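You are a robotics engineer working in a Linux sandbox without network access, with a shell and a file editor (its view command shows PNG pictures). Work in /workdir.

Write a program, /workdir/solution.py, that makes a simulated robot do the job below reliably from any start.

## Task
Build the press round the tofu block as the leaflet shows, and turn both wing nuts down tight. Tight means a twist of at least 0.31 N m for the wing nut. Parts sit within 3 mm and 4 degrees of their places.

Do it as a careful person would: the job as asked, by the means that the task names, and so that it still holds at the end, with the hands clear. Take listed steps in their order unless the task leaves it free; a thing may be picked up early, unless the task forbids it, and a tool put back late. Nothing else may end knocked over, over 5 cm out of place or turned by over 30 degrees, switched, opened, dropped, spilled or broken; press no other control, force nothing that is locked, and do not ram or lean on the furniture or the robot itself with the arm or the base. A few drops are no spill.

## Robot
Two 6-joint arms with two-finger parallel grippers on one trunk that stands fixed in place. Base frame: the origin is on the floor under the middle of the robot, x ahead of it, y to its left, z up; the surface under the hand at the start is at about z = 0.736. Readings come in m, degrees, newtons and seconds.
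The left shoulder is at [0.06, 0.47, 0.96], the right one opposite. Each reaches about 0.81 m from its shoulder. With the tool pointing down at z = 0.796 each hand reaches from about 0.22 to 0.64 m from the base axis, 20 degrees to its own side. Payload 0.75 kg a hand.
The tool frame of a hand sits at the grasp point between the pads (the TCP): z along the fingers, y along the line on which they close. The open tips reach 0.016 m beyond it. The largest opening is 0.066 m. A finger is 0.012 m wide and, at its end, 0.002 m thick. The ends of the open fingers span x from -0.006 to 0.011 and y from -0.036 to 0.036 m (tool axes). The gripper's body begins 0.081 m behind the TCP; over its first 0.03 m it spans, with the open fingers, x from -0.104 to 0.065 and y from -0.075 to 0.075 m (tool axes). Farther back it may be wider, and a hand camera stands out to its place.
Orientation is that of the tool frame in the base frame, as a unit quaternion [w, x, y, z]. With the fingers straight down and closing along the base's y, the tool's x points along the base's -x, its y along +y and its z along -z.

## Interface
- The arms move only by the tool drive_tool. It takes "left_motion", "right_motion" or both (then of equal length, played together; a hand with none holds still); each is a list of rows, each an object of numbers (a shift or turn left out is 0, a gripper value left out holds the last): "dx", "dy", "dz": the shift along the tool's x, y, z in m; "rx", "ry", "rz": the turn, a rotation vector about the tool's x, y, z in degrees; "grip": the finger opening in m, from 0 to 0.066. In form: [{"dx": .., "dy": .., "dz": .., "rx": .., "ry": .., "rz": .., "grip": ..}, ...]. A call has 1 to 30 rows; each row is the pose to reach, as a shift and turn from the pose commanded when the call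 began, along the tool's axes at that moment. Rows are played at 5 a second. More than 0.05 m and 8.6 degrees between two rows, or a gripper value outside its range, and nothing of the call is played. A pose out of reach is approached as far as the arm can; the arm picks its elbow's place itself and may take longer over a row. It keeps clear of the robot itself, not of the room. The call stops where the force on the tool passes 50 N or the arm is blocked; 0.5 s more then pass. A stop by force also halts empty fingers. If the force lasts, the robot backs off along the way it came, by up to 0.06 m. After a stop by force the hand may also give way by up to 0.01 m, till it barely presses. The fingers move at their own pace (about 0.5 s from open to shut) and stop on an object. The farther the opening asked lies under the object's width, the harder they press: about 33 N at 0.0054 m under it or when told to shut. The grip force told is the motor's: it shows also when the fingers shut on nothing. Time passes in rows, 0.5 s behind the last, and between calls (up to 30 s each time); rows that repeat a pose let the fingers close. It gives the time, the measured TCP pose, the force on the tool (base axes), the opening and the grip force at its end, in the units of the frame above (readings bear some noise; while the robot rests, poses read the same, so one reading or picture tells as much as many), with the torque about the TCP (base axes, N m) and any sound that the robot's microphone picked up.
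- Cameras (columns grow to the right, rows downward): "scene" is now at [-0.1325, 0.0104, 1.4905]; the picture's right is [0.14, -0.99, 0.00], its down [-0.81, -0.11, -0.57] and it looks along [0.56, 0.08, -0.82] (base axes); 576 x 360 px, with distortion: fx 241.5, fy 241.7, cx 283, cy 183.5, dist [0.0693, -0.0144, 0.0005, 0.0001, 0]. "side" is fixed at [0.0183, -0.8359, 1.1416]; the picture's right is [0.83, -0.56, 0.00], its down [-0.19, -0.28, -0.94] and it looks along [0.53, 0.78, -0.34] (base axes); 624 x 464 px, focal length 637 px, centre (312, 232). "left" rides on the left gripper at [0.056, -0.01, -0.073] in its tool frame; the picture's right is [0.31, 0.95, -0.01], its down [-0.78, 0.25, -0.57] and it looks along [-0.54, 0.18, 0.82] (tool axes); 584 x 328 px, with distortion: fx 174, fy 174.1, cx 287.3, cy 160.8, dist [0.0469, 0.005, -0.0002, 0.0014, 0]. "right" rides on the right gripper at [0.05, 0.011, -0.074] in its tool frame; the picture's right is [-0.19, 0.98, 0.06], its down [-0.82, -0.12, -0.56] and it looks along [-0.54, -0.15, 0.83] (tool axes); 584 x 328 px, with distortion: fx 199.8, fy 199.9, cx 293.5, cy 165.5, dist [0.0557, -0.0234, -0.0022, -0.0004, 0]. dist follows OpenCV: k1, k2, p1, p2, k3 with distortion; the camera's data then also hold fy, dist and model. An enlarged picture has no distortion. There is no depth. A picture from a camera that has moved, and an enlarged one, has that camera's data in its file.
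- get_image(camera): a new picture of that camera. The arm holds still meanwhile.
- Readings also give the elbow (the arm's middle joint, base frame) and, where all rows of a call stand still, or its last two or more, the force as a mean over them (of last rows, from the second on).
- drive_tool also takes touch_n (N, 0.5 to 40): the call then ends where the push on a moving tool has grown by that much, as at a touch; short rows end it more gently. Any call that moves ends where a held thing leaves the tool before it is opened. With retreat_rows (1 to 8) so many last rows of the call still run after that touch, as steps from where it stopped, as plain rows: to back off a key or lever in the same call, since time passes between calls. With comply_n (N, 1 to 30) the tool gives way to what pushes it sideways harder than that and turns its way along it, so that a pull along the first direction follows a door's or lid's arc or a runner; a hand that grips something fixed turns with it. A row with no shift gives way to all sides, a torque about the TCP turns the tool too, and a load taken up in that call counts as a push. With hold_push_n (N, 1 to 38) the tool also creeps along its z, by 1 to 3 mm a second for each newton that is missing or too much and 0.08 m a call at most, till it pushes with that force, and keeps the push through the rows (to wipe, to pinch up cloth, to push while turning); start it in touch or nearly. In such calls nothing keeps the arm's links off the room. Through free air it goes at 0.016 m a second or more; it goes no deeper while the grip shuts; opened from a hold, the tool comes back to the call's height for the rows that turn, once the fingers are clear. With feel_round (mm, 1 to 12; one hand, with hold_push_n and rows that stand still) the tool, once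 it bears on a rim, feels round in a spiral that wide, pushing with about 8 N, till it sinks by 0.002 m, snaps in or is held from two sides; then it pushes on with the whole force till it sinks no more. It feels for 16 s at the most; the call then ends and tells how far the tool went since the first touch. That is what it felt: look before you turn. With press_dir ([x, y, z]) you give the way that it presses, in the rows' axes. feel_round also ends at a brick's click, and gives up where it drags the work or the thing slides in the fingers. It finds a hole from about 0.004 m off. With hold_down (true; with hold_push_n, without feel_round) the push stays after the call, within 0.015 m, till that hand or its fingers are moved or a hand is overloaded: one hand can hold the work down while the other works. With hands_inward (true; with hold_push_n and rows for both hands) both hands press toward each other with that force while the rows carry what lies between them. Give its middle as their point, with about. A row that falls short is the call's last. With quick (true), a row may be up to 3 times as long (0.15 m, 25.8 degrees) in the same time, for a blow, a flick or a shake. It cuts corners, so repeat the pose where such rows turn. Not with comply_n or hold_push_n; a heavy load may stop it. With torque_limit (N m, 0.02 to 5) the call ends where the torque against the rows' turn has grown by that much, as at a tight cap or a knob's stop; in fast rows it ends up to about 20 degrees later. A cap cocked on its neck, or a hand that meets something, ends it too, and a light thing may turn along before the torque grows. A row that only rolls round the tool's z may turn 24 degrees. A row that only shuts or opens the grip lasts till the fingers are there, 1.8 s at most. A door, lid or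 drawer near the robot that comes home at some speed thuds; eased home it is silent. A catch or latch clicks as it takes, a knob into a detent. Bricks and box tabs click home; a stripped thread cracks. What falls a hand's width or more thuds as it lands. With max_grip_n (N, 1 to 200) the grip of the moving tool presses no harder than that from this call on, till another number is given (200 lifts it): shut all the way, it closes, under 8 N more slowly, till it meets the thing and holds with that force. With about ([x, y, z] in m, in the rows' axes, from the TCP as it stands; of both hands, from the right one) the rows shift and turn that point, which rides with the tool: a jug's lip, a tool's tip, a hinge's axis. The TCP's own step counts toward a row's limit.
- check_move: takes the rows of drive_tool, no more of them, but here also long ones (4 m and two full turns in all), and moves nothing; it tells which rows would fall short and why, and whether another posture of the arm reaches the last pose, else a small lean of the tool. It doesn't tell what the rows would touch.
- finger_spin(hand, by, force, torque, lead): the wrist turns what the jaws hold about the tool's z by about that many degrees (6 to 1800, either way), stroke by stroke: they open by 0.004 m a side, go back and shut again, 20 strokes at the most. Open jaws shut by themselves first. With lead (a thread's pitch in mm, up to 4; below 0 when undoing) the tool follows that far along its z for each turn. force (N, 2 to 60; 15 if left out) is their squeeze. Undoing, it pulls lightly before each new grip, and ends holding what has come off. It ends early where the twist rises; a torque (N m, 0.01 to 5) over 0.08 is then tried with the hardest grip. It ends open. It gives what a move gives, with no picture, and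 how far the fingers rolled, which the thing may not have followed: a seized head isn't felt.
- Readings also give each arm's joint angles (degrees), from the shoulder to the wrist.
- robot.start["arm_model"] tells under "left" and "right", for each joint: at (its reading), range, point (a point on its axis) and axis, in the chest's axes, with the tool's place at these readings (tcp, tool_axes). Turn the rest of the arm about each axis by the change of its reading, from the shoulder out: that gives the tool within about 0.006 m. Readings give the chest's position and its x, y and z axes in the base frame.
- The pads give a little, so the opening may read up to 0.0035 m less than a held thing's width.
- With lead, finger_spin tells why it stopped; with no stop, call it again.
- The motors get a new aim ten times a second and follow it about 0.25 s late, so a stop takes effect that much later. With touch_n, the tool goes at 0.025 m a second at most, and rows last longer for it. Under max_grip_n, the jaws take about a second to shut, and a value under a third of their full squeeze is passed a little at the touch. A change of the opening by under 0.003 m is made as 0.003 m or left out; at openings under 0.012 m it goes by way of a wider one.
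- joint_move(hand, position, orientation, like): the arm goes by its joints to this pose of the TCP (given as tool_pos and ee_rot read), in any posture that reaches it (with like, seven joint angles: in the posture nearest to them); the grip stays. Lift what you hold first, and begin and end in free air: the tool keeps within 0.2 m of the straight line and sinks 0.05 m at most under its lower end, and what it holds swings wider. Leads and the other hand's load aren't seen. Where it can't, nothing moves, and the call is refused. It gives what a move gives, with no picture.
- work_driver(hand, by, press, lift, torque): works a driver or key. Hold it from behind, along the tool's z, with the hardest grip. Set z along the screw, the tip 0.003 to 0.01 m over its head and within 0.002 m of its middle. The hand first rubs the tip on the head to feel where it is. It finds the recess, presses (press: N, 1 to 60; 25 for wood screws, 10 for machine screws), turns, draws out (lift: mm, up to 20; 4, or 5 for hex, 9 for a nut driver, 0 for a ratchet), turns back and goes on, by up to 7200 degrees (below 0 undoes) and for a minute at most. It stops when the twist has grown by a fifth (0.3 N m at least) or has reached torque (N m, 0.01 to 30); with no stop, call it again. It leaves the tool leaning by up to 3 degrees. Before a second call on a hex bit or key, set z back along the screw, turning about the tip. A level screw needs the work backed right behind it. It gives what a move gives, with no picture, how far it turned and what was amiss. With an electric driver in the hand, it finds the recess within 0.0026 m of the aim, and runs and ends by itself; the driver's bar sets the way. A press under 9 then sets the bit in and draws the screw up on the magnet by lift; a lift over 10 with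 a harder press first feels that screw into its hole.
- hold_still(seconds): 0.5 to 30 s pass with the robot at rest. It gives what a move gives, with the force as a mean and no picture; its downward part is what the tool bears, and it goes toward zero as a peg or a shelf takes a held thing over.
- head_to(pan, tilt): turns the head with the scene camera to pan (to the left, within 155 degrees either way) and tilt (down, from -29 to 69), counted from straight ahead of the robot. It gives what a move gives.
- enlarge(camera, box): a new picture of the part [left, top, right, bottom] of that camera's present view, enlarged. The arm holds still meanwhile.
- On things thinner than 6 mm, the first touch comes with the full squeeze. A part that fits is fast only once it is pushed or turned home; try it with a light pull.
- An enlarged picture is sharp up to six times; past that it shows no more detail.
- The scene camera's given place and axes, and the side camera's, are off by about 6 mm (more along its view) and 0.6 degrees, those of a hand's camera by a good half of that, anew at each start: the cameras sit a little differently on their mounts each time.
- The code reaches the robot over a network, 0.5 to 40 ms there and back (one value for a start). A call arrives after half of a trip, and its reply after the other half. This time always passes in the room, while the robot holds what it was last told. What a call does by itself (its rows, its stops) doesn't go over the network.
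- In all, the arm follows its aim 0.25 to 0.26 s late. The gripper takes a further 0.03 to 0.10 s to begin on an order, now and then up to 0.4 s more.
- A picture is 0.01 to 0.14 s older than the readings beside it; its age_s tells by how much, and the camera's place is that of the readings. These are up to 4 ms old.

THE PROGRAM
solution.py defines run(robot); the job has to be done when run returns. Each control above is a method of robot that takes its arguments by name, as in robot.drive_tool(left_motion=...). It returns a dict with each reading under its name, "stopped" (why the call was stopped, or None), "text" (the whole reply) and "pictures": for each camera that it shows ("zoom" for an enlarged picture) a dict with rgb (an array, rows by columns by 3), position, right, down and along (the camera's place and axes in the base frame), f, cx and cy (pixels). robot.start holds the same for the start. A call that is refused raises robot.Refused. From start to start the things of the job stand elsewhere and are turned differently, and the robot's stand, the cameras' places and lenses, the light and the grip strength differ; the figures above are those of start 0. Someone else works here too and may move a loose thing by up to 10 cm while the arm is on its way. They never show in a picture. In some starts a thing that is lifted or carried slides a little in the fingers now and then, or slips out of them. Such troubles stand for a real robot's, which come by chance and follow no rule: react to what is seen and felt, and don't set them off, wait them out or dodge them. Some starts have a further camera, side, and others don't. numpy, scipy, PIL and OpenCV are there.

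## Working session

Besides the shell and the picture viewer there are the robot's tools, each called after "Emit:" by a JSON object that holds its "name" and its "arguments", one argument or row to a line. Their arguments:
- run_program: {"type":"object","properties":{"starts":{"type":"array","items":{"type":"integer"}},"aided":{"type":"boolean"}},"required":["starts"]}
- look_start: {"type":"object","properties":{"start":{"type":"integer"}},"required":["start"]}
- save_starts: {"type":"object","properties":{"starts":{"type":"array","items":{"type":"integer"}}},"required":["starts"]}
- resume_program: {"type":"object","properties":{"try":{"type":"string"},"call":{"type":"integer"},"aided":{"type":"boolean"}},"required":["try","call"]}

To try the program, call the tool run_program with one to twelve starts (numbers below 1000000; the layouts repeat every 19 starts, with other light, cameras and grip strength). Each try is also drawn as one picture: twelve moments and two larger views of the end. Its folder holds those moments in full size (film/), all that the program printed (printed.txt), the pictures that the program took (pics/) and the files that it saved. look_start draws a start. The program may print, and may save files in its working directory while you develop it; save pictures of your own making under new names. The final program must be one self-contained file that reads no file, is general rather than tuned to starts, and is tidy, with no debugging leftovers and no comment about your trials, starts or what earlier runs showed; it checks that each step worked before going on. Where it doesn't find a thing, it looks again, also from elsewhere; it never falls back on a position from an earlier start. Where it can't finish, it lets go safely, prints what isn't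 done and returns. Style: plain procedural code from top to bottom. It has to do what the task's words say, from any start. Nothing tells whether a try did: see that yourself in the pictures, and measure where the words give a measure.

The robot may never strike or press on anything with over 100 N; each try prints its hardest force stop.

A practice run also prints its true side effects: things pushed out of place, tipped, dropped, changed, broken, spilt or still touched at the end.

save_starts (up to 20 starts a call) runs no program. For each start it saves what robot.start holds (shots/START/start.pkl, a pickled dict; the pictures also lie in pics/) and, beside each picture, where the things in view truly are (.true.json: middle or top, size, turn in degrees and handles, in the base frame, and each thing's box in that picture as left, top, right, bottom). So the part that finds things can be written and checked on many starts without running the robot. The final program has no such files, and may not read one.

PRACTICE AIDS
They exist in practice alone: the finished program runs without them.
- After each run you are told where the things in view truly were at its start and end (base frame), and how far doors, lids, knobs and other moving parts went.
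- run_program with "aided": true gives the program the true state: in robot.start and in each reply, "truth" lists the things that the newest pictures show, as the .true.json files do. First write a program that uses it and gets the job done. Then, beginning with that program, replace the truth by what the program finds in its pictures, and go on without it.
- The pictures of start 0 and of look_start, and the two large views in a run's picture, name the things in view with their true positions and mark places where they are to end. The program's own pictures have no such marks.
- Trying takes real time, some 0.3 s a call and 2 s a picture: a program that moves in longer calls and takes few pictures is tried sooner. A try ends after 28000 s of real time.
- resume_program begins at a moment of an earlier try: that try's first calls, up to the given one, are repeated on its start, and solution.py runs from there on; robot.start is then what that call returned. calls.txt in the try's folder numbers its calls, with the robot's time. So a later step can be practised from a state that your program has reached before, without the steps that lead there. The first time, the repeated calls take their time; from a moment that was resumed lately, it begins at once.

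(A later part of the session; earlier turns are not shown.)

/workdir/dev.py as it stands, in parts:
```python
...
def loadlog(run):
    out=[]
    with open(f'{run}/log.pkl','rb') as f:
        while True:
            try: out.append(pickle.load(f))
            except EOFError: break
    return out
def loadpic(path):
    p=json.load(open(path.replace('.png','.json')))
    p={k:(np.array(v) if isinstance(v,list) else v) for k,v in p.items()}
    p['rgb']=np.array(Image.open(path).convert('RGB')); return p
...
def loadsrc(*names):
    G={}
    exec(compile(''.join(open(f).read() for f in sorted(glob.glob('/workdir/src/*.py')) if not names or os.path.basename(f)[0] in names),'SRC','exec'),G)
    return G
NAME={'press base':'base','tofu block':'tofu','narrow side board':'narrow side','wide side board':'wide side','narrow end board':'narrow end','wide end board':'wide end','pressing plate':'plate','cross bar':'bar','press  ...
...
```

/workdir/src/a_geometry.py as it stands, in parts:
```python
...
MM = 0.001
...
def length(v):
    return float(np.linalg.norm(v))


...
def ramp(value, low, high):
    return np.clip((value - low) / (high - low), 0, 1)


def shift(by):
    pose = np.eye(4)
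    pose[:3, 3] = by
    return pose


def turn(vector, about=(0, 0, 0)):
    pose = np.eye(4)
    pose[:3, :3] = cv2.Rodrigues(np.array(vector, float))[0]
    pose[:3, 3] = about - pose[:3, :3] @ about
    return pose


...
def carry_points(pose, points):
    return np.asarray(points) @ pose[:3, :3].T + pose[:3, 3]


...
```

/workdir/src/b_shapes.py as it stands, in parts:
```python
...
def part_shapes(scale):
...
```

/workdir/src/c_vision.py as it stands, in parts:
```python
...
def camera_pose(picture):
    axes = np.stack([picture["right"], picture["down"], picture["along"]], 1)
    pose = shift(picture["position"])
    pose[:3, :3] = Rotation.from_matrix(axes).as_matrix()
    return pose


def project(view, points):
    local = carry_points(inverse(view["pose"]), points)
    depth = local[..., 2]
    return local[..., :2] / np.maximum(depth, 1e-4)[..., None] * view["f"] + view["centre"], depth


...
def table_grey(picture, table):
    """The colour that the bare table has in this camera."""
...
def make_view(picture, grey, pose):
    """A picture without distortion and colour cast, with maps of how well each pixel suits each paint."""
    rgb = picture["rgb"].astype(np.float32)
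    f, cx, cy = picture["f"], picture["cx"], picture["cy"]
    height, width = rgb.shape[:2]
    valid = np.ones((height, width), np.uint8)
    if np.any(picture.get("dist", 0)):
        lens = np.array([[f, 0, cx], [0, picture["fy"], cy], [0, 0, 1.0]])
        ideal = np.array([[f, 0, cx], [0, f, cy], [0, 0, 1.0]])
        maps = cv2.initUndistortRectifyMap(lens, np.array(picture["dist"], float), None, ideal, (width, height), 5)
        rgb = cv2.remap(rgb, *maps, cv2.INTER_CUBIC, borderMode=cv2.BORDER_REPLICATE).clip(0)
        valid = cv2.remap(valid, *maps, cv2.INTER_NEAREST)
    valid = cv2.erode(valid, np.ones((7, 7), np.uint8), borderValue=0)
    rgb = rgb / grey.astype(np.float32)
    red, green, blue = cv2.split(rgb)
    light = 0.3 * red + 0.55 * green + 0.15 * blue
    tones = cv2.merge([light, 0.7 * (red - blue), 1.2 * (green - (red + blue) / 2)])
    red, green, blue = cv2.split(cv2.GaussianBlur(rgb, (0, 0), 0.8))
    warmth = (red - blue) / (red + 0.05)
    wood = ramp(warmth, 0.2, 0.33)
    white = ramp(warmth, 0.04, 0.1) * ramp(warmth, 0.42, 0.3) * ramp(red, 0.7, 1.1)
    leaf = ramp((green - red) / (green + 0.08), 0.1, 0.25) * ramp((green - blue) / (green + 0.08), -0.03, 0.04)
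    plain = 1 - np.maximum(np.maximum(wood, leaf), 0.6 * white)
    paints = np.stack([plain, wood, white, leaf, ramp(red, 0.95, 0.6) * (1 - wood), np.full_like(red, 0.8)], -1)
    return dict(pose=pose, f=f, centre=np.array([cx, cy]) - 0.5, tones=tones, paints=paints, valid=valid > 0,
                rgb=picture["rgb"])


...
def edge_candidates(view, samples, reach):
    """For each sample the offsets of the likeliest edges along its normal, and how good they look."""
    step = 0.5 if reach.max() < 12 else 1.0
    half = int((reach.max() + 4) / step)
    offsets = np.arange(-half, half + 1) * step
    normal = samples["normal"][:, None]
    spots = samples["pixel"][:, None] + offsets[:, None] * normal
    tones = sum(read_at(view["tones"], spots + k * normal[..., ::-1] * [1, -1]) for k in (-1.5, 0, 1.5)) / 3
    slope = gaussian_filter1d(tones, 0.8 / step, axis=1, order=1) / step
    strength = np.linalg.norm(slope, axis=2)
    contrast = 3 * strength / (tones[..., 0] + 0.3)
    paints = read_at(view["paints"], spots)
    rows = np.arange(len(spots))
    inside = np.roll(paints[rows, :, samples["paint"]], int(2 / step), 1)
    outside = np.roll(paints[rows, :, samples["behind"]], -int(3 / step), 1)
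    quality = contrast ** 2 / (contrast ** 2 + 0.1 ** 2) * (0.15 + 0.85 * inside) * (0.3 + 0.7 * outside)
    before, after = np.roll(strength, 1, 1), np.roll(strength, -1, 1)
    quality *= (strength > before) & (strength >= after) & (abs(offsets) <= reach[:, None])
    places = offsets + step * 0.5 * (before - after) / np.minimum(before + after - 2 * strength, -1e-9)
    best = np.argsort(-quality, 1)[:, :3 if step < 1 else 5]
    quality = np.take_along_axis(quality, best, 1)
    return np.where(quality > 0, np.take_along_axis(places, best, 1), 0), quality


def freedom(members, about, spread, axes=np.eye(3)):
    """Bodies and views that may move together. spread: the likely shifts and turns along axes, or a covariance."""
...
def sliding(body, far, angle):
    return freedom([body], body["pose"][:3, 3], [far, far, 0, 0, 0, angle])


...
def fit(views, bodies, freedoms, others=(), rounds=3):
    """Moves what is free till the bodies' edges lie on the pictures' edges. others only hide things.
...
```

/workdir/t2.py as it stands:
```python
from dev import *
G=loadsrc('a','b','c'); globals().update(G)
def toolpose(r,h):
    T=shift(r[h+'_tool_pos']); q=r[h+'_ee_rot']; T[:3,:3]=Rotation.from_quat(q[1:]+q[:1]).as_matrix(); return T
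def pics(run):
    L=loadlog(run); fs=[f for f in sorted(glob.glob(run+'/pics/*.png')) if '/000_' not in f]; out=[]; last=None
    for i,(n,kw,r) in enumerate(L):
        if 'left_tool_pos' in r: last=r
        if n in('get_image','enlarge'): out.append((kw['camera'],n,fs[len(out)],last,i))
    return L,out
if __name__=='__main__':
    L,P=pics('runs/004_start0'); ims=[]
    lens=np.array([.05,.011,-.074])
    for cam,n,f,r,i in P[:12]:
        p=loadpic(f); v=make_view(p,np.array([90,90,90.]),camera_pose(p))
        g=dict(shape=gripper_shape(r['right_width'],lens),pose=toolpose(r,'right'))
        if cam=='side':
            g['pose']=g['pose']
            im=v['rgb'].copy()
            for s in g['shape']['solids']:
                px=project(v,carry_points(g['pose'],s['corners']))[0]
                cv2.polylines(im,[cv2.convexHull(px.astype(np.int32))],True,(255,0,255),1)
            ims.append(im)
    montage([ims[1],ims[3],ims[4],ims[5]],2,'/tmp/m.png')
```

View /tmp/m.png

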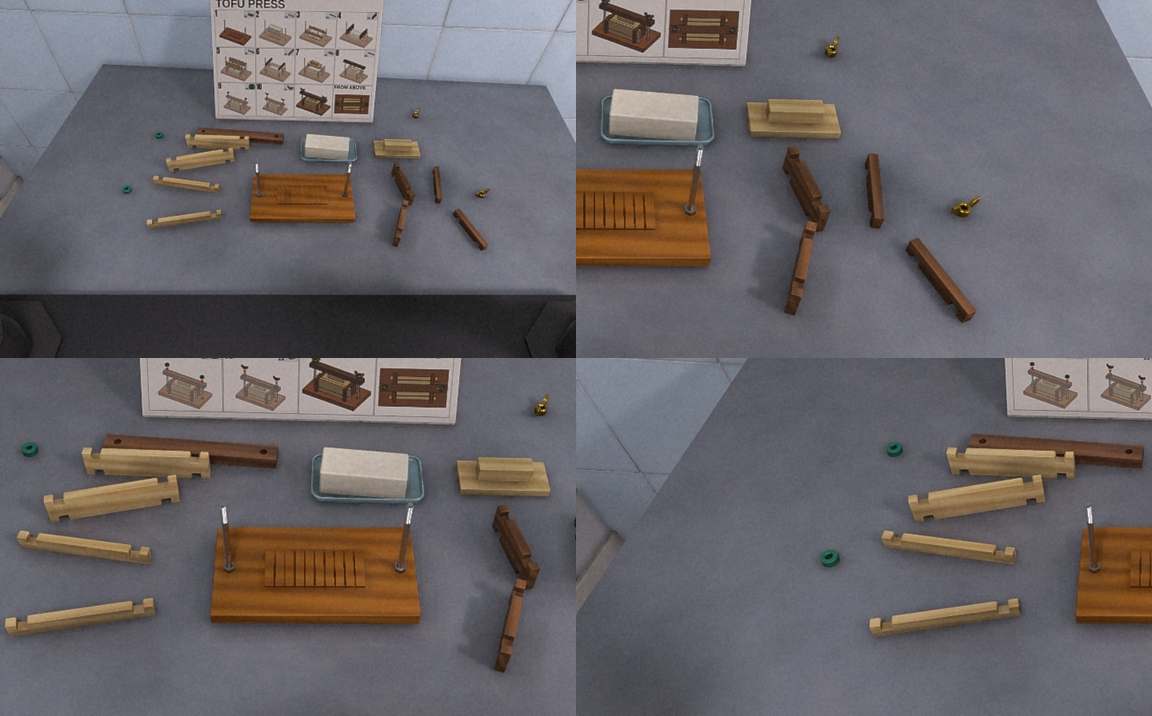

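View /workdir/start0/pics/000_side.png

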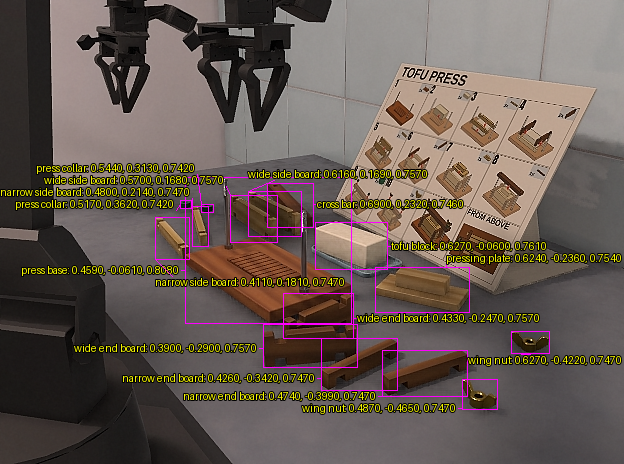

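```bash
cd /workdir && cat t9.py && python - <<'E'
from dev import *
L=loadlog('runs/009_start21')
r=L[0][2]
print({k:(v if k not in('truth','text','arm_model','pictures') else '...') for k,v in r.items()})
print(r['arm_model']['right'])
print(r['pictures']['right'])
print(L[-1][1],L[-1][2])
print(L[1][2].keys())
for s in range(9):
    T=json.load(open(f'shots/{s}/pics/000_scene.true.json'))['things']
    print(s,[(t['name'].split()[-1][:5],t['centre'][:2],t['yaw']) for t in T if t['name'] in('tofu block','press base','cross bar','pressing plate')])
E
```

```text
from t2 import *
globals().update(loadsrc('a','b','c','d'))
OUT=[]
for run in('runs/007_start1','runs/007_start3'):
    L,P=pics(run); st=L[0][2]; T=st['truth']
    SC=np.mean([t['size'][0]/n for t in T for k,n in(('press base',.244),('wide side board',.170),('wide end board',.106),('pressing plate',.119)) if t['name']==k]); z=T[0]['foot_top_z'][0]
    shapes=part_shapes(SC)
    bodies=[dict(kind=NAME[t['name']],shape=shapes[NAME[t['name']]],pose=level_pose([t['centre'][0],t['centre'][1],z+(0.004 if 'tofu' in t['name'] else 0)],t['yaw']*DEG)) for t in T]
    ps=[loadpic(f) for cam,n,f,r,i in P if n=='enlarge']; grey=table_grey(ps[0],z)
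    sv=[make_view(p,grey,camera_pose(p)) for p in ps[1:]]
    big=np.array([.006,.006,.006,.6*DEG,.6*DEG,.6*DEG])
    fit(sv,bodies,[freedom(sv,sv[0]['pose'][:3,3],big)]); fit(sv,bodies,[freedom(sv,sv[0]['pose'][:3,3],big/3)]+[sliding(b,.0005,.4*DEG) for b in bodies])
    print(run,SC,(difference(camera_pose(ps[0]),sv[0]['pose'])/np.r_[[MM]*3,[DEG]*3]).round(2),[round(b['match'],2) for b in bodies])
    for h in('left','right'):
        p=loadpic(f'{run}/pics/000_{h}.png'); gr=table_grey(p,z); M=inverse(toolpose(st,h))@camera_pose(p)
        ps=[loadpic(f) for cam,n,f,r,i in P if cam==h]; rs=[r for cam,n,f,r,i in P if cam==h]
        vs=[make_view(p,gr,M.copy()) for p in ps]; gs=gripper_shape(.066,np.array([0,0,-.2]))
        fit(vs[:5],[dict(shape=gs,pose=np.eye(4))],[freedom(vs[:5],M[:3,3],[.003]*3+[.25*DEG]*3)]); M2=vs[0]['pose']
        print(h,(difference(M,M2)/np.r_[[MM]*3,[DEG]*3]).round(2))
        D=[]; e=np.zeros(6)
        for p,v,r in zip(ps,vs,rs):
            moved=[t for t in r['truth'] if t['name']=='press base' and t['centre']!=T[0]['centre']]
            Tr=camera_pose(p)@inverse(M); g=dict(shape=gs,pose=twist(e,Tr[:3,3])@Tr,margin=.002); v['pose']=g['pose']@M2
            fr=freedom([v,g],Tr[:3,3],[.008,.008,.008,2.5*DEG,2.5*DEG,2.5*DEG])
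            fit([v],[b for b in bodies if not moved or b['kind'] not in('base','wide end')],[fr],[g])
            if v['match']>.75:
                D.append((Tr,difference(Tr,g['pose']),fr['doubt'])); e=np.mean([d[1] for d in D],0)
            print(round(v['match'],2),end=' ')
        print((e/np.r_[[MM]*3,[DEG]*3]).round(1)); OUT.append((h,D))
pickle.dump(OUT,open('/tmp/cal.pkl','wb'))
{'stopped': None, 'text': '...', 'time': 0.0, 'left_tool_pos': [0.3301, 0.1263, 1.0151], 'left_ee_rot': [-0.007, 0.002, 1.0, 0.01], 'left_contact_force': [-0.7, 0.1, 0.5], 'left_ft_torque': [-0.02, -0.05, -0.02], 'left_width': 0.0661, 'left_gripper_force': 0.1, 'left_joint angles': [51.8, 16.5, 0.0, 76.6, 0.0, 88.3, 51.6], 'left_elbow': [0.1482, 0.3579, 1.231], 'right_tool_pos': [0.3285, -0.1294, 0.9895], 'right_ee_rot': [-0.007, -0.003, 1.0, -0.009], 'right_contact_force': [-0.1, 0.2, 0.3], 'right_ft_torque': [0.03, 0.0, 0.02], 'right_width': 0.0661, 'right_gripper_force': 0.2, 'right_joint angles': [51.8, 16.2, 0.0, 81.8, 0.0, 83.2, 51.5], 'right_elbow': [0.1469, -0.3591, 1.2311], 'chest position': [-0.0, -0.0001, 0.9601], 'chest axes': [[1.0, 0.0, 0.0], [0.0, 1.0, 0.0], [0.0, 0.0, 1.0]], 'head pan, tilt': [-2.6, 39.0], 'truth': '...', 'pictures': '...', 'arm_model': '...'}
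{'at': [51.76, 16.25, 0.0, 81.83, 0.01, 83.22, 51.45], 'range': [[-175.0, 175.0], [-104.0, 70.0], [0.0, 0.0], [2.0, 178.0], [-175.0, 175.0], [-105.0, 126.0], [-175.0, 175.0]], 'point': [[0.06, -0.47, -0.0481], [0.06, -0.47, 0.0], [0.06, -0.47, 0.0], [0.1473, -0.3592, 0.2714], [0.2699, -0.2036, 0.2433], [0.3312, -0.1259, 0.2292], [0.3297, -0.1277, 0.1245]], 'axis': [[0.0, 0.0, 1.0], [-0.7854, 0.6189, 0.0], [0.0, 0.0, 0.0], [-0.7854, 0.6189, 0.0], [0.6128, 0.7776, -0.1405], [-0.7854, 0.619, 0.0002], [-0.0142, -0.0176, -0.9997]], 'slides': [False, False, False, False, False, False, False], 'tcp': [0.3284, -0.1294, 0.0295], 'tool_axes': [[-0.9999, -0.0044, 0.0134], [-0.0047, 0.9998, -0.0175], [-0.0134, -0.0176, -0.9998]]}
{'position': array([ 0.2813, -0.1163,  1.0617]), 'right': array([0.2342, 0.9719, 0.0231]), 'down': array([ 0.7861, -0.2033,  0.5837]), 'along': array([ 0.572 , -0.1186, -0.8116]), 'f': 198.6, 'cx': 307.2, 'cy': 167.7, 'fy': 199.3, 'dist': array([ 0.0886, -0.0296, -0.0002,  0.0009,  0.    ]), 'model': 'radial', 'age_s': 0.044}
{'camera': 'scene', 'box': [103, 128, 284, 236]} {'stopped': None, 'text': '3.20 times; it has an f, cx and cy of its own', '3.20 times; it has an f, cx and cy of its own': '', 'truth': [{'name': 'press base', 'centre': [0.456, -0.023, 0.799], 'size': [0.235, 0.131, 0.133], 'yaw': -90.0, 'tilt': 0, 'foot_top_z': [0.733, 0.866]}, {'name': 'tofu block', 'centre': [0.61, -0.089, 0.756], 'size': [0.11, 0.048, 0.039], 'yaw': 83.0, 'tilt': 0, 'foot_top_z': [0.737, 0.776]}, {'name': 'narrow side board', 'centre': [0.397, 0.241, 0.743], 'size': [0.164, 0.012, 0.019], 'yaw': -80.0, 'tilt': 0, 'foot_top_z': [0.733, 0.752]}, {'name': 'narrow side board', 'centre': [0.499, 0.255, 0.743], 'size': [0.164, 0.012, 0.019], 'yaw': -100.0, 'tilt': 0, 'foot_top_z':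 [0.733, 0.752]}, {'name': 'wide end board', 'centre': [0.379, -0.238, 0.752], 'size': [0.102, 0.012, 0.039], 'yaw': -19.0, 'tilt': 0, 'foot_top_z': [0.733, 0.772]}, {'name': 'wide end board', 'centre': [0.491, -0.262, 0.752], 'size': [0.102, 0.012, 0.039], 'yaw': 12.0, 'tilt': 0, 'foot_top_z': [0.733, 0.772]}, {'name': 'wide side board', 'centre': [0.57, 0.228, 0.752], 'size': [0.164, 0.012, 0.039], 'yaw': -77.0, 'tilt': 0, 'foot_top_z': [0.733, 0.772]}, {'name': 'wide side board', 'centre': [0.633, 0.193, 0.752], 'size': [0.164, 0.012, 0.039], 'yaw': -93.0, 'tilt': 0, 'foot_top_z': [0.733, 0.772]}, {'name': 'narrow end board', 'centre': [0.497, -0.348, 0.743], 'size': [0.102, 0.012, 0.019], 'yaw': -9.0, 'tilt': 0, 'foot_top_z': [0.733, 0.752]}, {'name': 'narrow end board', 'centre': [0.37, -0.39, 0.743], 'size': [0.102, 0.012, 0.019], 'yaw': 21.0, 'tilt': 0, 'foot_top_z': [0.733, 0.752]}, {'name': 'pressing plate', 'centre': [0.618, -0.271, 0.749], 'size': [0.115, 0.053, 0.033], 'yaw': -92.0, 'tilt': 0, 'foot_top_z': [0.733, 0.766]}, {'name': 'cross bar', 'centre': [0.667, 0.14, 0.742], 'size': [0.235, 0.027, 0.017], 'yaw': -96.0, 'tilt': 0, 'foot_top_z': [0.733, 0.75]}, {'name': 'press collar', 'centre': [0.486, 0.398, 0.738], 'size': [0.02, 0.02, 0.01], 'yaw': -73.0, 'tilt': 0, 'foot_top_z': [0.733, 0.743]}, {'name': 'press collar', 'centre': [0.675, 0.36, 0.738], 'size': [0.02, 0.02, 0.01], 'yaw': -86.0, 'tilt': 0, 'foot_top_z': [0.733, 0.743]}, {'name': 'wing nut', 'centre': [0.47, -0.447, 0.743], 'size': [0.04, 0.015, 0.019], 'yaw': -65.0, 'tilt': 0, 'foot_top_z': [0.733, 0.752]}, {'name': 'wing nut', 'centre': [0.753, -0.348, 0.743], 'size': [0.04, 0.015, 0.019], 'yaw': -31.0, 'tilt': 0, 'foot_top_z': [0.733, 0.752]}], 'pictures': {'zoom': {'position': array([-1.2620e-01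,  1.0000e-04,  1.4976e+00]), 'right': array([ 4.e-04, -1.e+00,  0.e+00]), 'down': array([-7.663e-01, -3.000e-04, -6.425e-01]), 'along': array([ 6.425e-01,  2.000e-04, -7.663e-01]), 'f': 805.8, 'cx': 577.4, 'cy': 177.9, 'age_s': 0.048}}}
dict_keys(['stopped', 'text', 'time', 'left_tool_pos', 'left_ee_rot', 'left_contact_force', 'left_ft_torque', 'left_width', 'left_gripper_force', 'left_joint angles', 'left_elbow', 'right_tool_pos', 'right_ee_rot', 'right_contact_force', 'right_ft_torque', 'right_width', 'right_gripper_force', 'right_joint angles', 'right_elbow', 'chest position', 'chest axes', 'head pan, tilt', 'truth', 'pictures'])
0 [('base', [0.459, -0.061], -88.0), ('block', [0.627, -0.06], 99.0), ('plate', [0.624, -0.236], -63.0), ('bar', [0.69, 0.232], -107.0)]
1 [('base', [0.482, -0.063], -101.0), ('block', [0.67, -0.082], 102.0), ('plate', [0.646, -0.292], -105.0), ('bar', [0.721, 0.155], -95.0)]
2 [('base', [0.456, -0.023], -90.0), ('block', [0.61, -0.089], 83.0), ('plate', [0.618, -0.271], -92.0), ('bar', [0.667, 0.14], -96.0)]
3 [('base', [0.497, 0.027], -94.0), ('block', [0.661, 0.044], -98.0), ('plate', [0.708, -0.195], -100.0), ('bar', [0.687, 0.328], -98.0)]
4 [('base', [0.491, -0.061], -93.0), ('block', [0.642, -0.031], 88.0), ('plate', [0.737, -0.262], -89.0), ('bar', [0.687, 0.246], -89.0)]
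5 [('base', [0.457, -0.027], -102.0), ('block', [0.629, -0.054], 79.0), ('plate', [0.719, -0.206], -66.0), ('bar', [0.676, 0.197], -92.0)]
6 [('base', [0.492, -0.068], -80.0), ('block', [0.644, -0.077], 92.0), ('plate', [0.638, -0.274], -71.0), ('bar', [0.699, 0.21], -80.0)]
7 [('base', [0.473, -0.073], -100.0), ('block', [0.612, -0.112], 95.0), ('plate', [0.634, -0.302], -76.0), ('bar', [0.701, 0.199], -99.0)]
8 [('base', [0.545, -0.009], -105.0), ('block', [0.671, -0.089], -92.0), ('plate', [0.676, -0.277], -48.0), ('bar', [0.702, 0.211], -84.0)]
```

```bash
cd /workdir && python - <<'E'
import re
s=open('src/c_vision.py').read()
s=s.replace("""    white = ramp(warmth, 0.04, 0.1) * ramp(warmth, 0.42, 0.3) * ramp(red, 0.7, 1.1)
""","""    white = np.maximum(ramp(warmth, 0.04, 0.1) * ramp(red, 0.7, 1.1), ramp(light, 1.25, 1.5)) * ramp(warmth, 0.42, 0.3)
""")
open('src/c_vision.py','w').write(s)
E
cat > src/e_search.py <<'E'
# ---------------------------------------------------------------- searching for parts

def covered_by(view, bodies):
    """The pixels that these bodies cover."""
    mask = np.zeros(view["valid"].shape, np.uint8)
    for body in bodies:
        for solid in body["shape"]["solids"]:
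            pixels, depth = project(view, carry_points(body["pose"], solid["corners"]))
            if (depth > 0.005).sum() > 2:
                cv2.fillConvexPoly(mask, cv2.convexHull(pixels[depth > 0.005].round().astype(np.int32)), 1)
    return cv2.dilate(mask, np.ones((3, 3), np.uint8)) > 0


def values_at(view, image, points):
    pixels = (project(view, points)[0] + 0.5).clip(0, np.array(image.shape[::-1]) - 1).astype(int)
    return image[pixels[..., 1], pixels[..., 0]]


def likely_poses(view, shape, rest, area, known):
    """Poses in which the shape's outline would suit the colours in the view, with their scores.

    rest is how it lies and how high, area is (x from, x to, y from, y to), and known bodies may hide it.
    """
    bisector = shape["face1"] + shape["face2"]
    paint = shape["paint"][0]
    usable = np.flatnonzero(bisector.any(1) & (shape["paint"] == paint) & (shape["trust"] == 1))
    some = np.random.default_rng(0).permutation(usable)[:140]
    radius = np.linalg.norm(shape["core"][some], axis=1).max()
    step = np.clip(radius / 8, 2 * MM, 4 * MM)
    edge = shape["core"][some] + shape["radius"][some, None] * bisector[some]
    inner, outer = edge - 0.5 * step * bisector[some], edge + 0.8 * step * bisector[some]
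    covered = covered_by(view, known + view.get("hiding", []))
    fresh = view["paints"][..., paint] * view["valid"] * ~covered
    painted, bare = fresh + 0.55 * covered, 1 - fresh
    places = np.mgrid[area[0]:area[1]:step, area[2]:area[3]:step, 0:1].reshape(3, -1).T
    middle = carry_points(rest, inner.mean(0))
    places = places[values_at(view, cv2.dilate(fresh, np.ones((15, 15), np.uint8)), places + middle * Z) > 0.4]
    poses, scores = [], []
    for yaw in np.arange(0, np.pi if abs(rest[2, 2]) > 0.9 else 2 * np.pi, step / radius):
        pose = turn(Z * yaw) @ shift(-middle * [1, 1, 0]) @ rest
        cover = values_at(view, painted, places[:, None] + carry_points(pose, inner[:14])).mean(1)
        best = np.argsort(-cover)[:400]
        spots = places[best[cover[best] > 0.45]][:, None]
        inside, outside = spots + carry_points(pose, inner), spots + carry_points(pose, outer)
        sight = (inside - view["pose"][:3, 3]) @ pose[:3, :3]
        rim = (sight * shape["face1"][some]).sum(2) * (sight * shape["face2"][some]).sum(2) < 0
        suits = values_at(view, painted, inside) * (0.3 + 0.7 * values_at(view, bare, outside))
        score = (suits * rim).sum(1) / (rim.sum(1) + 1)
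        for best in np.argsort(-score)[:12]:
            poses.append(shift(spots[best, 0]) @ pose)
            scores.append(score[best])
    return [(scores[i], poses[i]) for i in np.argsort(scores)[::-1] if scores[i] > 0.35]


def same_place(pose, other, radius):
    turned = np.sqrt(max(0, 1 - (pose[:3, 0] @ other[:3, 0]) ** 2)) + length(pose[:3, 2] - other[:3, 2])
    return length(pose[:3, 3] - other[:3, 3]) + turned * radius < 0.1 * radius + 9 * MM


def search(views, shape, rests, area, known, tries=6):
    """The bodies of this shape that the views seem to show, the likeliest first."""
    guesses = [guess for view in views for rest in rests for guess in likely_poses(view, shape, rest, area, known)]
    radius = np.linalg.norm(shape["core"], axis=1).max()
    tried, found = [], []
    for score, pose in sorted(guesses, key=lambda guess: -guess[0]):
        if len(tried) < tries and not any(same_place(pose, other, radius) for other in tried):
            tried.append(pose)
            body = dict(shape=shape, pose=pose)
            fit(views, [body], [sliding(body, 3 * MM, 4 * MM / radius)], known)
            body["merit"] = 0.75 * body["match"] + 0.25 * score
            found.append(body)
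    return sorted(found, key=lambda body: -body["merit"])


E
cat > t11.py <<'E'
from t2 import *
import time,sys
globals().update(loadsrc('a','b','c','d','e'))
COUNT={'tofu':1,'wide side':2,'plate':1,'narrow side':2,'bar':1,'wide end':2,'narrow end':2,'collar':2,'nut':2}
for run in sys.argv[1:]:
    L,P=pics(run); st=L[0][2]; T=[r['truth'] for n,k,r in L if n=='enlarge'][0]
    SC=np.mean([t['size'][0]/n for t in T for k,n in(('press base',.244),('wide side board',.170),('wide end board',.106),('pressing plate',.119)) if t['name']==k]); z=T[0]['foot_top_z'][0]
    ps=[loadpic(f) for cam,n,f,r,i in P if n=='enlarge']; grey=table_grey(ps[0],z)
    sv=[make_view(p,grey,camera_pose(p)) for p in ps[1:]]
    t0=time.time(); area=(.26,.8,-.56,.56); best=None
    for sc in(.93,.98,1.03,1.08,1.13):
        for b in search(sv[1:2],part_shapes(sc)['base'],[shift(Z*z)],area,[],1):
            fit(sv,[b],[freedom([b],b['pose'][:3,3],[.02,.01,.02,0,0,.02])])
            e=sv[0]['pose'][:3,3]; k=(e[2]-z)/(e[2]-b['pose'][2,3]); b['scale']=sc*k; b['pose'][:3,3]=e+(b['pose'][:3,3]-e)*k
            if best is None or b['match']>best['match']: best=b
    shapes=part_shapes(best['scale']); best['shape']=shapes['base']; known=[best]
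    print(run,'scale',SC,best['scale'],best['match'],time.time()-t0)
    for kind,n in COUNT.items():
        for i in range(n):
            F=search(sv,shapes[kind],[shift(Z*(z+.004*(kind=='tofu')))],area,known)
            def err(b): return min(length(b['pose'][:2,3]-t['centre'][:2]) for t in T if NAME[t['name']]==kind)/MM
            print('  ',kind,' '.join('%.2f/%.2f/%.0f'%(b['merit'],b['match'],err(b)) for b in F),round(time.time()-t0))
            known.append(F[0])
E
export OMP_NUM_THREADS=1; python t11.py runs/009_start{21,4,24,8} runs/007_start{1,3}
```

```text
runs/009_start21 scale 0.9639068958854807 0.964103628245497 0.9740394182224571 13.21942138671875
   tofu 1.00/1.00/13 0.93/1.00/13 0.69/0.68/277 0.61/0.60/216 0.59/0.52/210 0.59/0.56/137 16
   wide side 0.94/0.98/13 0.80/0.86/13 0.72/0.74/507 0.71/0.72/509 0.65/0.64/474 0.62/0.62/505 19
   wide side 0.83/0.87/13 0.72/0.74/507 0.71/0.72/509 0.65/0.64/474 0.65/0.67/513 0.62/0.62/505 23
   plate 0.94/0.98/13 0.70/0.72/466 0.67/0.68/449 0.66/0.69/483 0.65/0.67/467 0.65/0.66/434 25
   narrow side 0.98/0.99/13 0.98/0.99/12 0.79/0.81/22 0.74/0.74/17 0.73/0.74/31 0.70/0.71/504 27
   narrow side 0.98/0.99/12 0.79/0.81/22 0.73/0.74/31 0.72/0.74/495 0.70/0.71/504 0.65/0.64/485 30
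   bar 0.96/0.99/14 0.89/0.99/14 0.77/0.78/16 0.73/0.79/18 0.66/0.69/30 0.61/0.62/70 33
   wide end 0.91/0.93/13 0.91/0.93/13 0.82/0.86/13 0.73/0.74/32 0.62/0.62/15 0.58/0.57/31 34
   wide end 0.92/0.94/13 0.86/0.89/13 0.75/0.79/43 0.73/0.74/32 0.73/0.76/29 0.50/0.48/285 36
   narrow end 0.98/0.99/14 0.91/0.93/14 0.79/0.82/19 0.63/0.63/24 0.62/0.62/37 0.61/0.60/13 37
   narrow end 0.91/0.93/14 0.79/0.82/19 0.73/0.80/500 0.67/0.71/496 0.52/0.52/494 0.37/0.31/311 38
   collar 0.99/0.99/14 0.99/0.99/14 0.99/0.99/14 0.98/0.99/15 0.98/0.98/15 0.98/0.98/15 39
   collar 0.98/0.99/15 0.98/0.98/15 0.98/0.98/15 0.88/0.99/15 39
   nut 0.93/0.94/14 0.91/0.93/14 0.68/0.68/477 0.58/0.55/370 0.51/0.46/482 0.50/0.45/310 40
   nut 0.91/0.93/14 0.68/0.68/477 0.66/0.67/374 0.58/0.55/370 0.51/0.46/482 0.50/0.45/310 41
runs/009_start4 scale 1.0551986863412237 1.0451226145107055 0.9771273386720594 13.514999866485596
   tofu 0.98/1.00/11 0.67/0.63/295 0.62/0.57/200 0.51/0.43/273 0.50/0.42/215 0.50/0.41/239 17
   wide side 0.90/0.93/5 0.85/0.93/5 0.75/0.79/7 0.66/0.68/469 0.55/0.52/287 0.45/0.41/284 21
   wide side 0.81/0.84/7 0.78/0.84/7 0.78/0.84/7 0.66/0.68/469 0.55/0.52/287 0.45/0.41/284 25
   plate 0.89/0.93/17 0.86/0.93/16 0.50/0.48/522 0.49/0.45/506 0.46/0.42/519 0.41/0.34/568 28
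   narrow side 0.98/1.00/5 0.97/0.99/5 0.77/0.77/24 0.73/0.73/27 0.53/0.47/173 0.49/0.41/176 31
   narrow side 0.98/0.99/5 0.75/0.75/27 0.53/0.47/173 0.51/0.43/174 0.49/0.41/176 0.48/0.41/173 35
   bar 0.97/0.99/8 0.89/0.99/8 0.89/0.99/8 0.80/0.83/16 0.80/0.86/15 0.43/0.39/94 39
   wide end 0.94/0.96/14 0.93/0.97/14 0.89/0.97/14 0.64/0.65/3 0.55/0.50/276 0.48/0.43/278 41
   wide end 0.93/0.97/14 0.89/0.97/14 0.55/0.50/276 0.54/0.52/262 0.54/0.51/276 0.48/0.43/278 43
   narrow end 0.95/0.97/16 0.93/0.95/15 0.91/0.97/16 0.90/0.96/15 0.88/0.95/15 0.74/0.73/32 45
   narrow end 0.93/0.95/15 0.88/0.95/15 0.64/0.64/137 0.61/0.61/9 0.58/0.57/122 0.54/0.53/124 46
   collar 1.00/1.00/2 0.99/0.99/2 0.99/0.99/2 0.98/1.00/4 0.97/0.99/4 0.97/0.99/4 47
   collar 0.98/1.00/4 0.97/0.99/4 0.97/0.99/4 0.87/0.98/4 0.86/0.98/4 47Traceback (most recent call last):
  File "/workdir/t11.py", line 20, in <module>
    F=search(sv,shapes[kind],[shift(Z*(z+.004*(kind=='tofu')))],area,known)
  File "SRC", line 668, in search
  File "SRC", line 525, in fit
  File "SRC", line 525, in <genexpr>
ValueError: all the input array dimensions except for the concatenation axis must match exactly, but along dimension 1, the array at index 0 has size 5 and the array at index 1 has size 3
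```

```bash
cd /workdir && sed -i 's/\[:, :3 if step < 1 else 5\]/[:, :4]/' src/c_vision.py && sed -i "s/for b in F),round/for b in [F[0]]+[b for b in F if err(b)>err(F[0])+3][:1]),end=' |') #/" t11.py && export OMP_NUM_THREADS=1; (python t11.py runs/009_start{4,24,8} > /tmp/a.txt &  python t11.py runs/007_start{1,3} > /tmp/b.txt; wait); cat /tmp/a.txt /tmp/b.txt
```

```text
runs/009_start4 scale 1.0551986863412237 1.0451238188546312 0.9771154504460074 14.193355321884155
   tofu 0.98/1.00/11 0.64/0.59/295 |   wide side 0.90/0.93/5 0.66/0.68/469 |   wide side 0.81/0.84/7 0.66/0.68/469 |   plate 0.89/0.93/17 0.50/0.47/522 |   narrow side 0.98/1.00/5 0.77/0.77/24 |   narrow side 0.98/0.99/5 0.75/0.75/27 |   bar 0.97/0.99/8 0.80/0.83/16 |   wide end 0.94/0.96/14 0.55/0.50/276 |   wide end 0.93/0.97/14 0.55/0.50/276 |   narrow end 0.95/0.97/16 0.74/0.73/32 |   narrow end 0.93/0.95/15 0.64/0.64/137 |   collar 1.00/1.00/2 |   collar 0.98/1.00/4 |   nut 0.96/0.98/18 0.61/0.58/303 |   nut 0.90/0.91/16 0.61/0.58/303 |runs/009_start24 scale 1.0105159632674596 1.0128484487531657 0.9647504781779623 14.683526277542114
   tofu 0.97/0.98/6 0.64/0.61/163 |   wide side 0.88/0.92/6 0.69/0.69/477 |   wide side 0.86/0.88/7 0.69/0.69/477 |   plate 0.92/0.95/6 0.60/0.55/479 |   narrow side 0.98/0.99/6 0.78/0.79/30 |   narrow side 0.98/0.99/6 0.78/0.79/30 |   bar 0.96/0.97/6 0.79/0.80/23 |   wide end 0.97/0.99/6 0.61/0.60/27 |   wide end 0.91/0.94/5 0.62/0.61/27 |   narrow end 0.97/0.98/6 0.72/0.69/24 |   narrow end 0.90/0.90/6 0.72/0.69/24 |   collar 0.99/1.00/7 |   collar 0.99/0.99/6 0.56/0.60/484 |   nut 0.96/0.99/6 0.61/0.60/403 |   nut 0.94/0.97/7 0.62/0.62/461 |runs/009_start8 scale 1.0006830601092895 1.015280650687588 0.9064961632295628 14.07526183128357
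   tofu 0.94/0.95/12 0.47/0.42/51 |   wide side 0.90/0.93/18 0.59/0.60/400 |   wide side 0.82/0.86/18 0.59/0.60/400 |   plate 0.95/0.99/11 0.59/0.58/596 |   narrow side 0.98/0.99/17 0.74/0.74/42 |   narrow side 0.97/0.99/14 0.74/0.75/39 |   bar 0.96/0.97/18 0.78/0.79/41 |   wide end 0.94/0.97/10 0.57/0.57/442 |   wide end 0.94/0.97/9 0.57/0.57/442 |   narrow end 0.94/0.97/9 0.74/0.75/14 |   narrow end 0.94/0.95/8 0.74/0.75/14 |   collar 1.00/1.00/20 |   collar 0.99/1.00/20 |   nut 0.94/0.97/9 |   nut 0.93/0.97/10 0.55/0.55/16 |runs/007_start1 scale 1.0834196716112985 1.0818583616958812 0.9371061389747096 14.595005512237549
   tofu 0.96/0.98/2 0.63/0.60/197 |   wide side 0.90/0.93/3 0.71/0.72/397 |   wide side 0.93/0.95/2 0.71/0.72/397 |   plate 0.91/0.97/4 0.55/0.53/466 |   narrow side 0.98/1.00/4 0.80/0.80/29 |   narrow side 0.98/0.99/4 0.72/0.72/24 |   bar 0.99/0.99/2 0.72/0.70/58 |   wide end 0.93/0.95/3 0.77/0.81/12 |   wide end 0.89/0.94/3 0.77/0.81/12 |   narrow end 0.97/0.98/3 0.71/0.70/27 |   narrow end 0.94/0.96/5 0.70/0.69/14 |   collar 0.98/0.99/4 |   collar 0.92/0.93/4 |   nut 0.95/0.97/6 |   nut 0.95/0.98/5 0.68/0.70/426 |runs/007_start3 scale 1.0282209852700746 1.0244303872981002 0.9712267317516214 13.965391159057617
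   tofu 0.98/0.99/6 0.61/0.60/149 |   wide side 0.86/0.90/3 0.65/0.65/470 |   wide side 0.91/0.95/3 0.65/0.65/470 |   plate 0.94/1.00/10 0.61/0.60/462 |   narrow side 0.99/1.00/3 0.83/0.84/23 |   narrow side 0.98/0.99/3 0.83/0.84/23 |   bar 0.99/0.99/3 0.83/0.89/22 |   wide end 0.95/0.97/9 0.69/0.72/17 |   wide end 0.95/0.97/9 0.57/0.58/493 |   narrow end 0.96/0.98/10 0.72/0.71/25 |   narrow end 0.90/0.93/11 0.72/0.71/25 |   collar 1.00/1.00/1 |   collar 0.98/1.00/1 |   nut 0.95/0.98/12 0.67/0.67/537 |   nut 0.92/0.95/12 0.68/0.70/542 |
```

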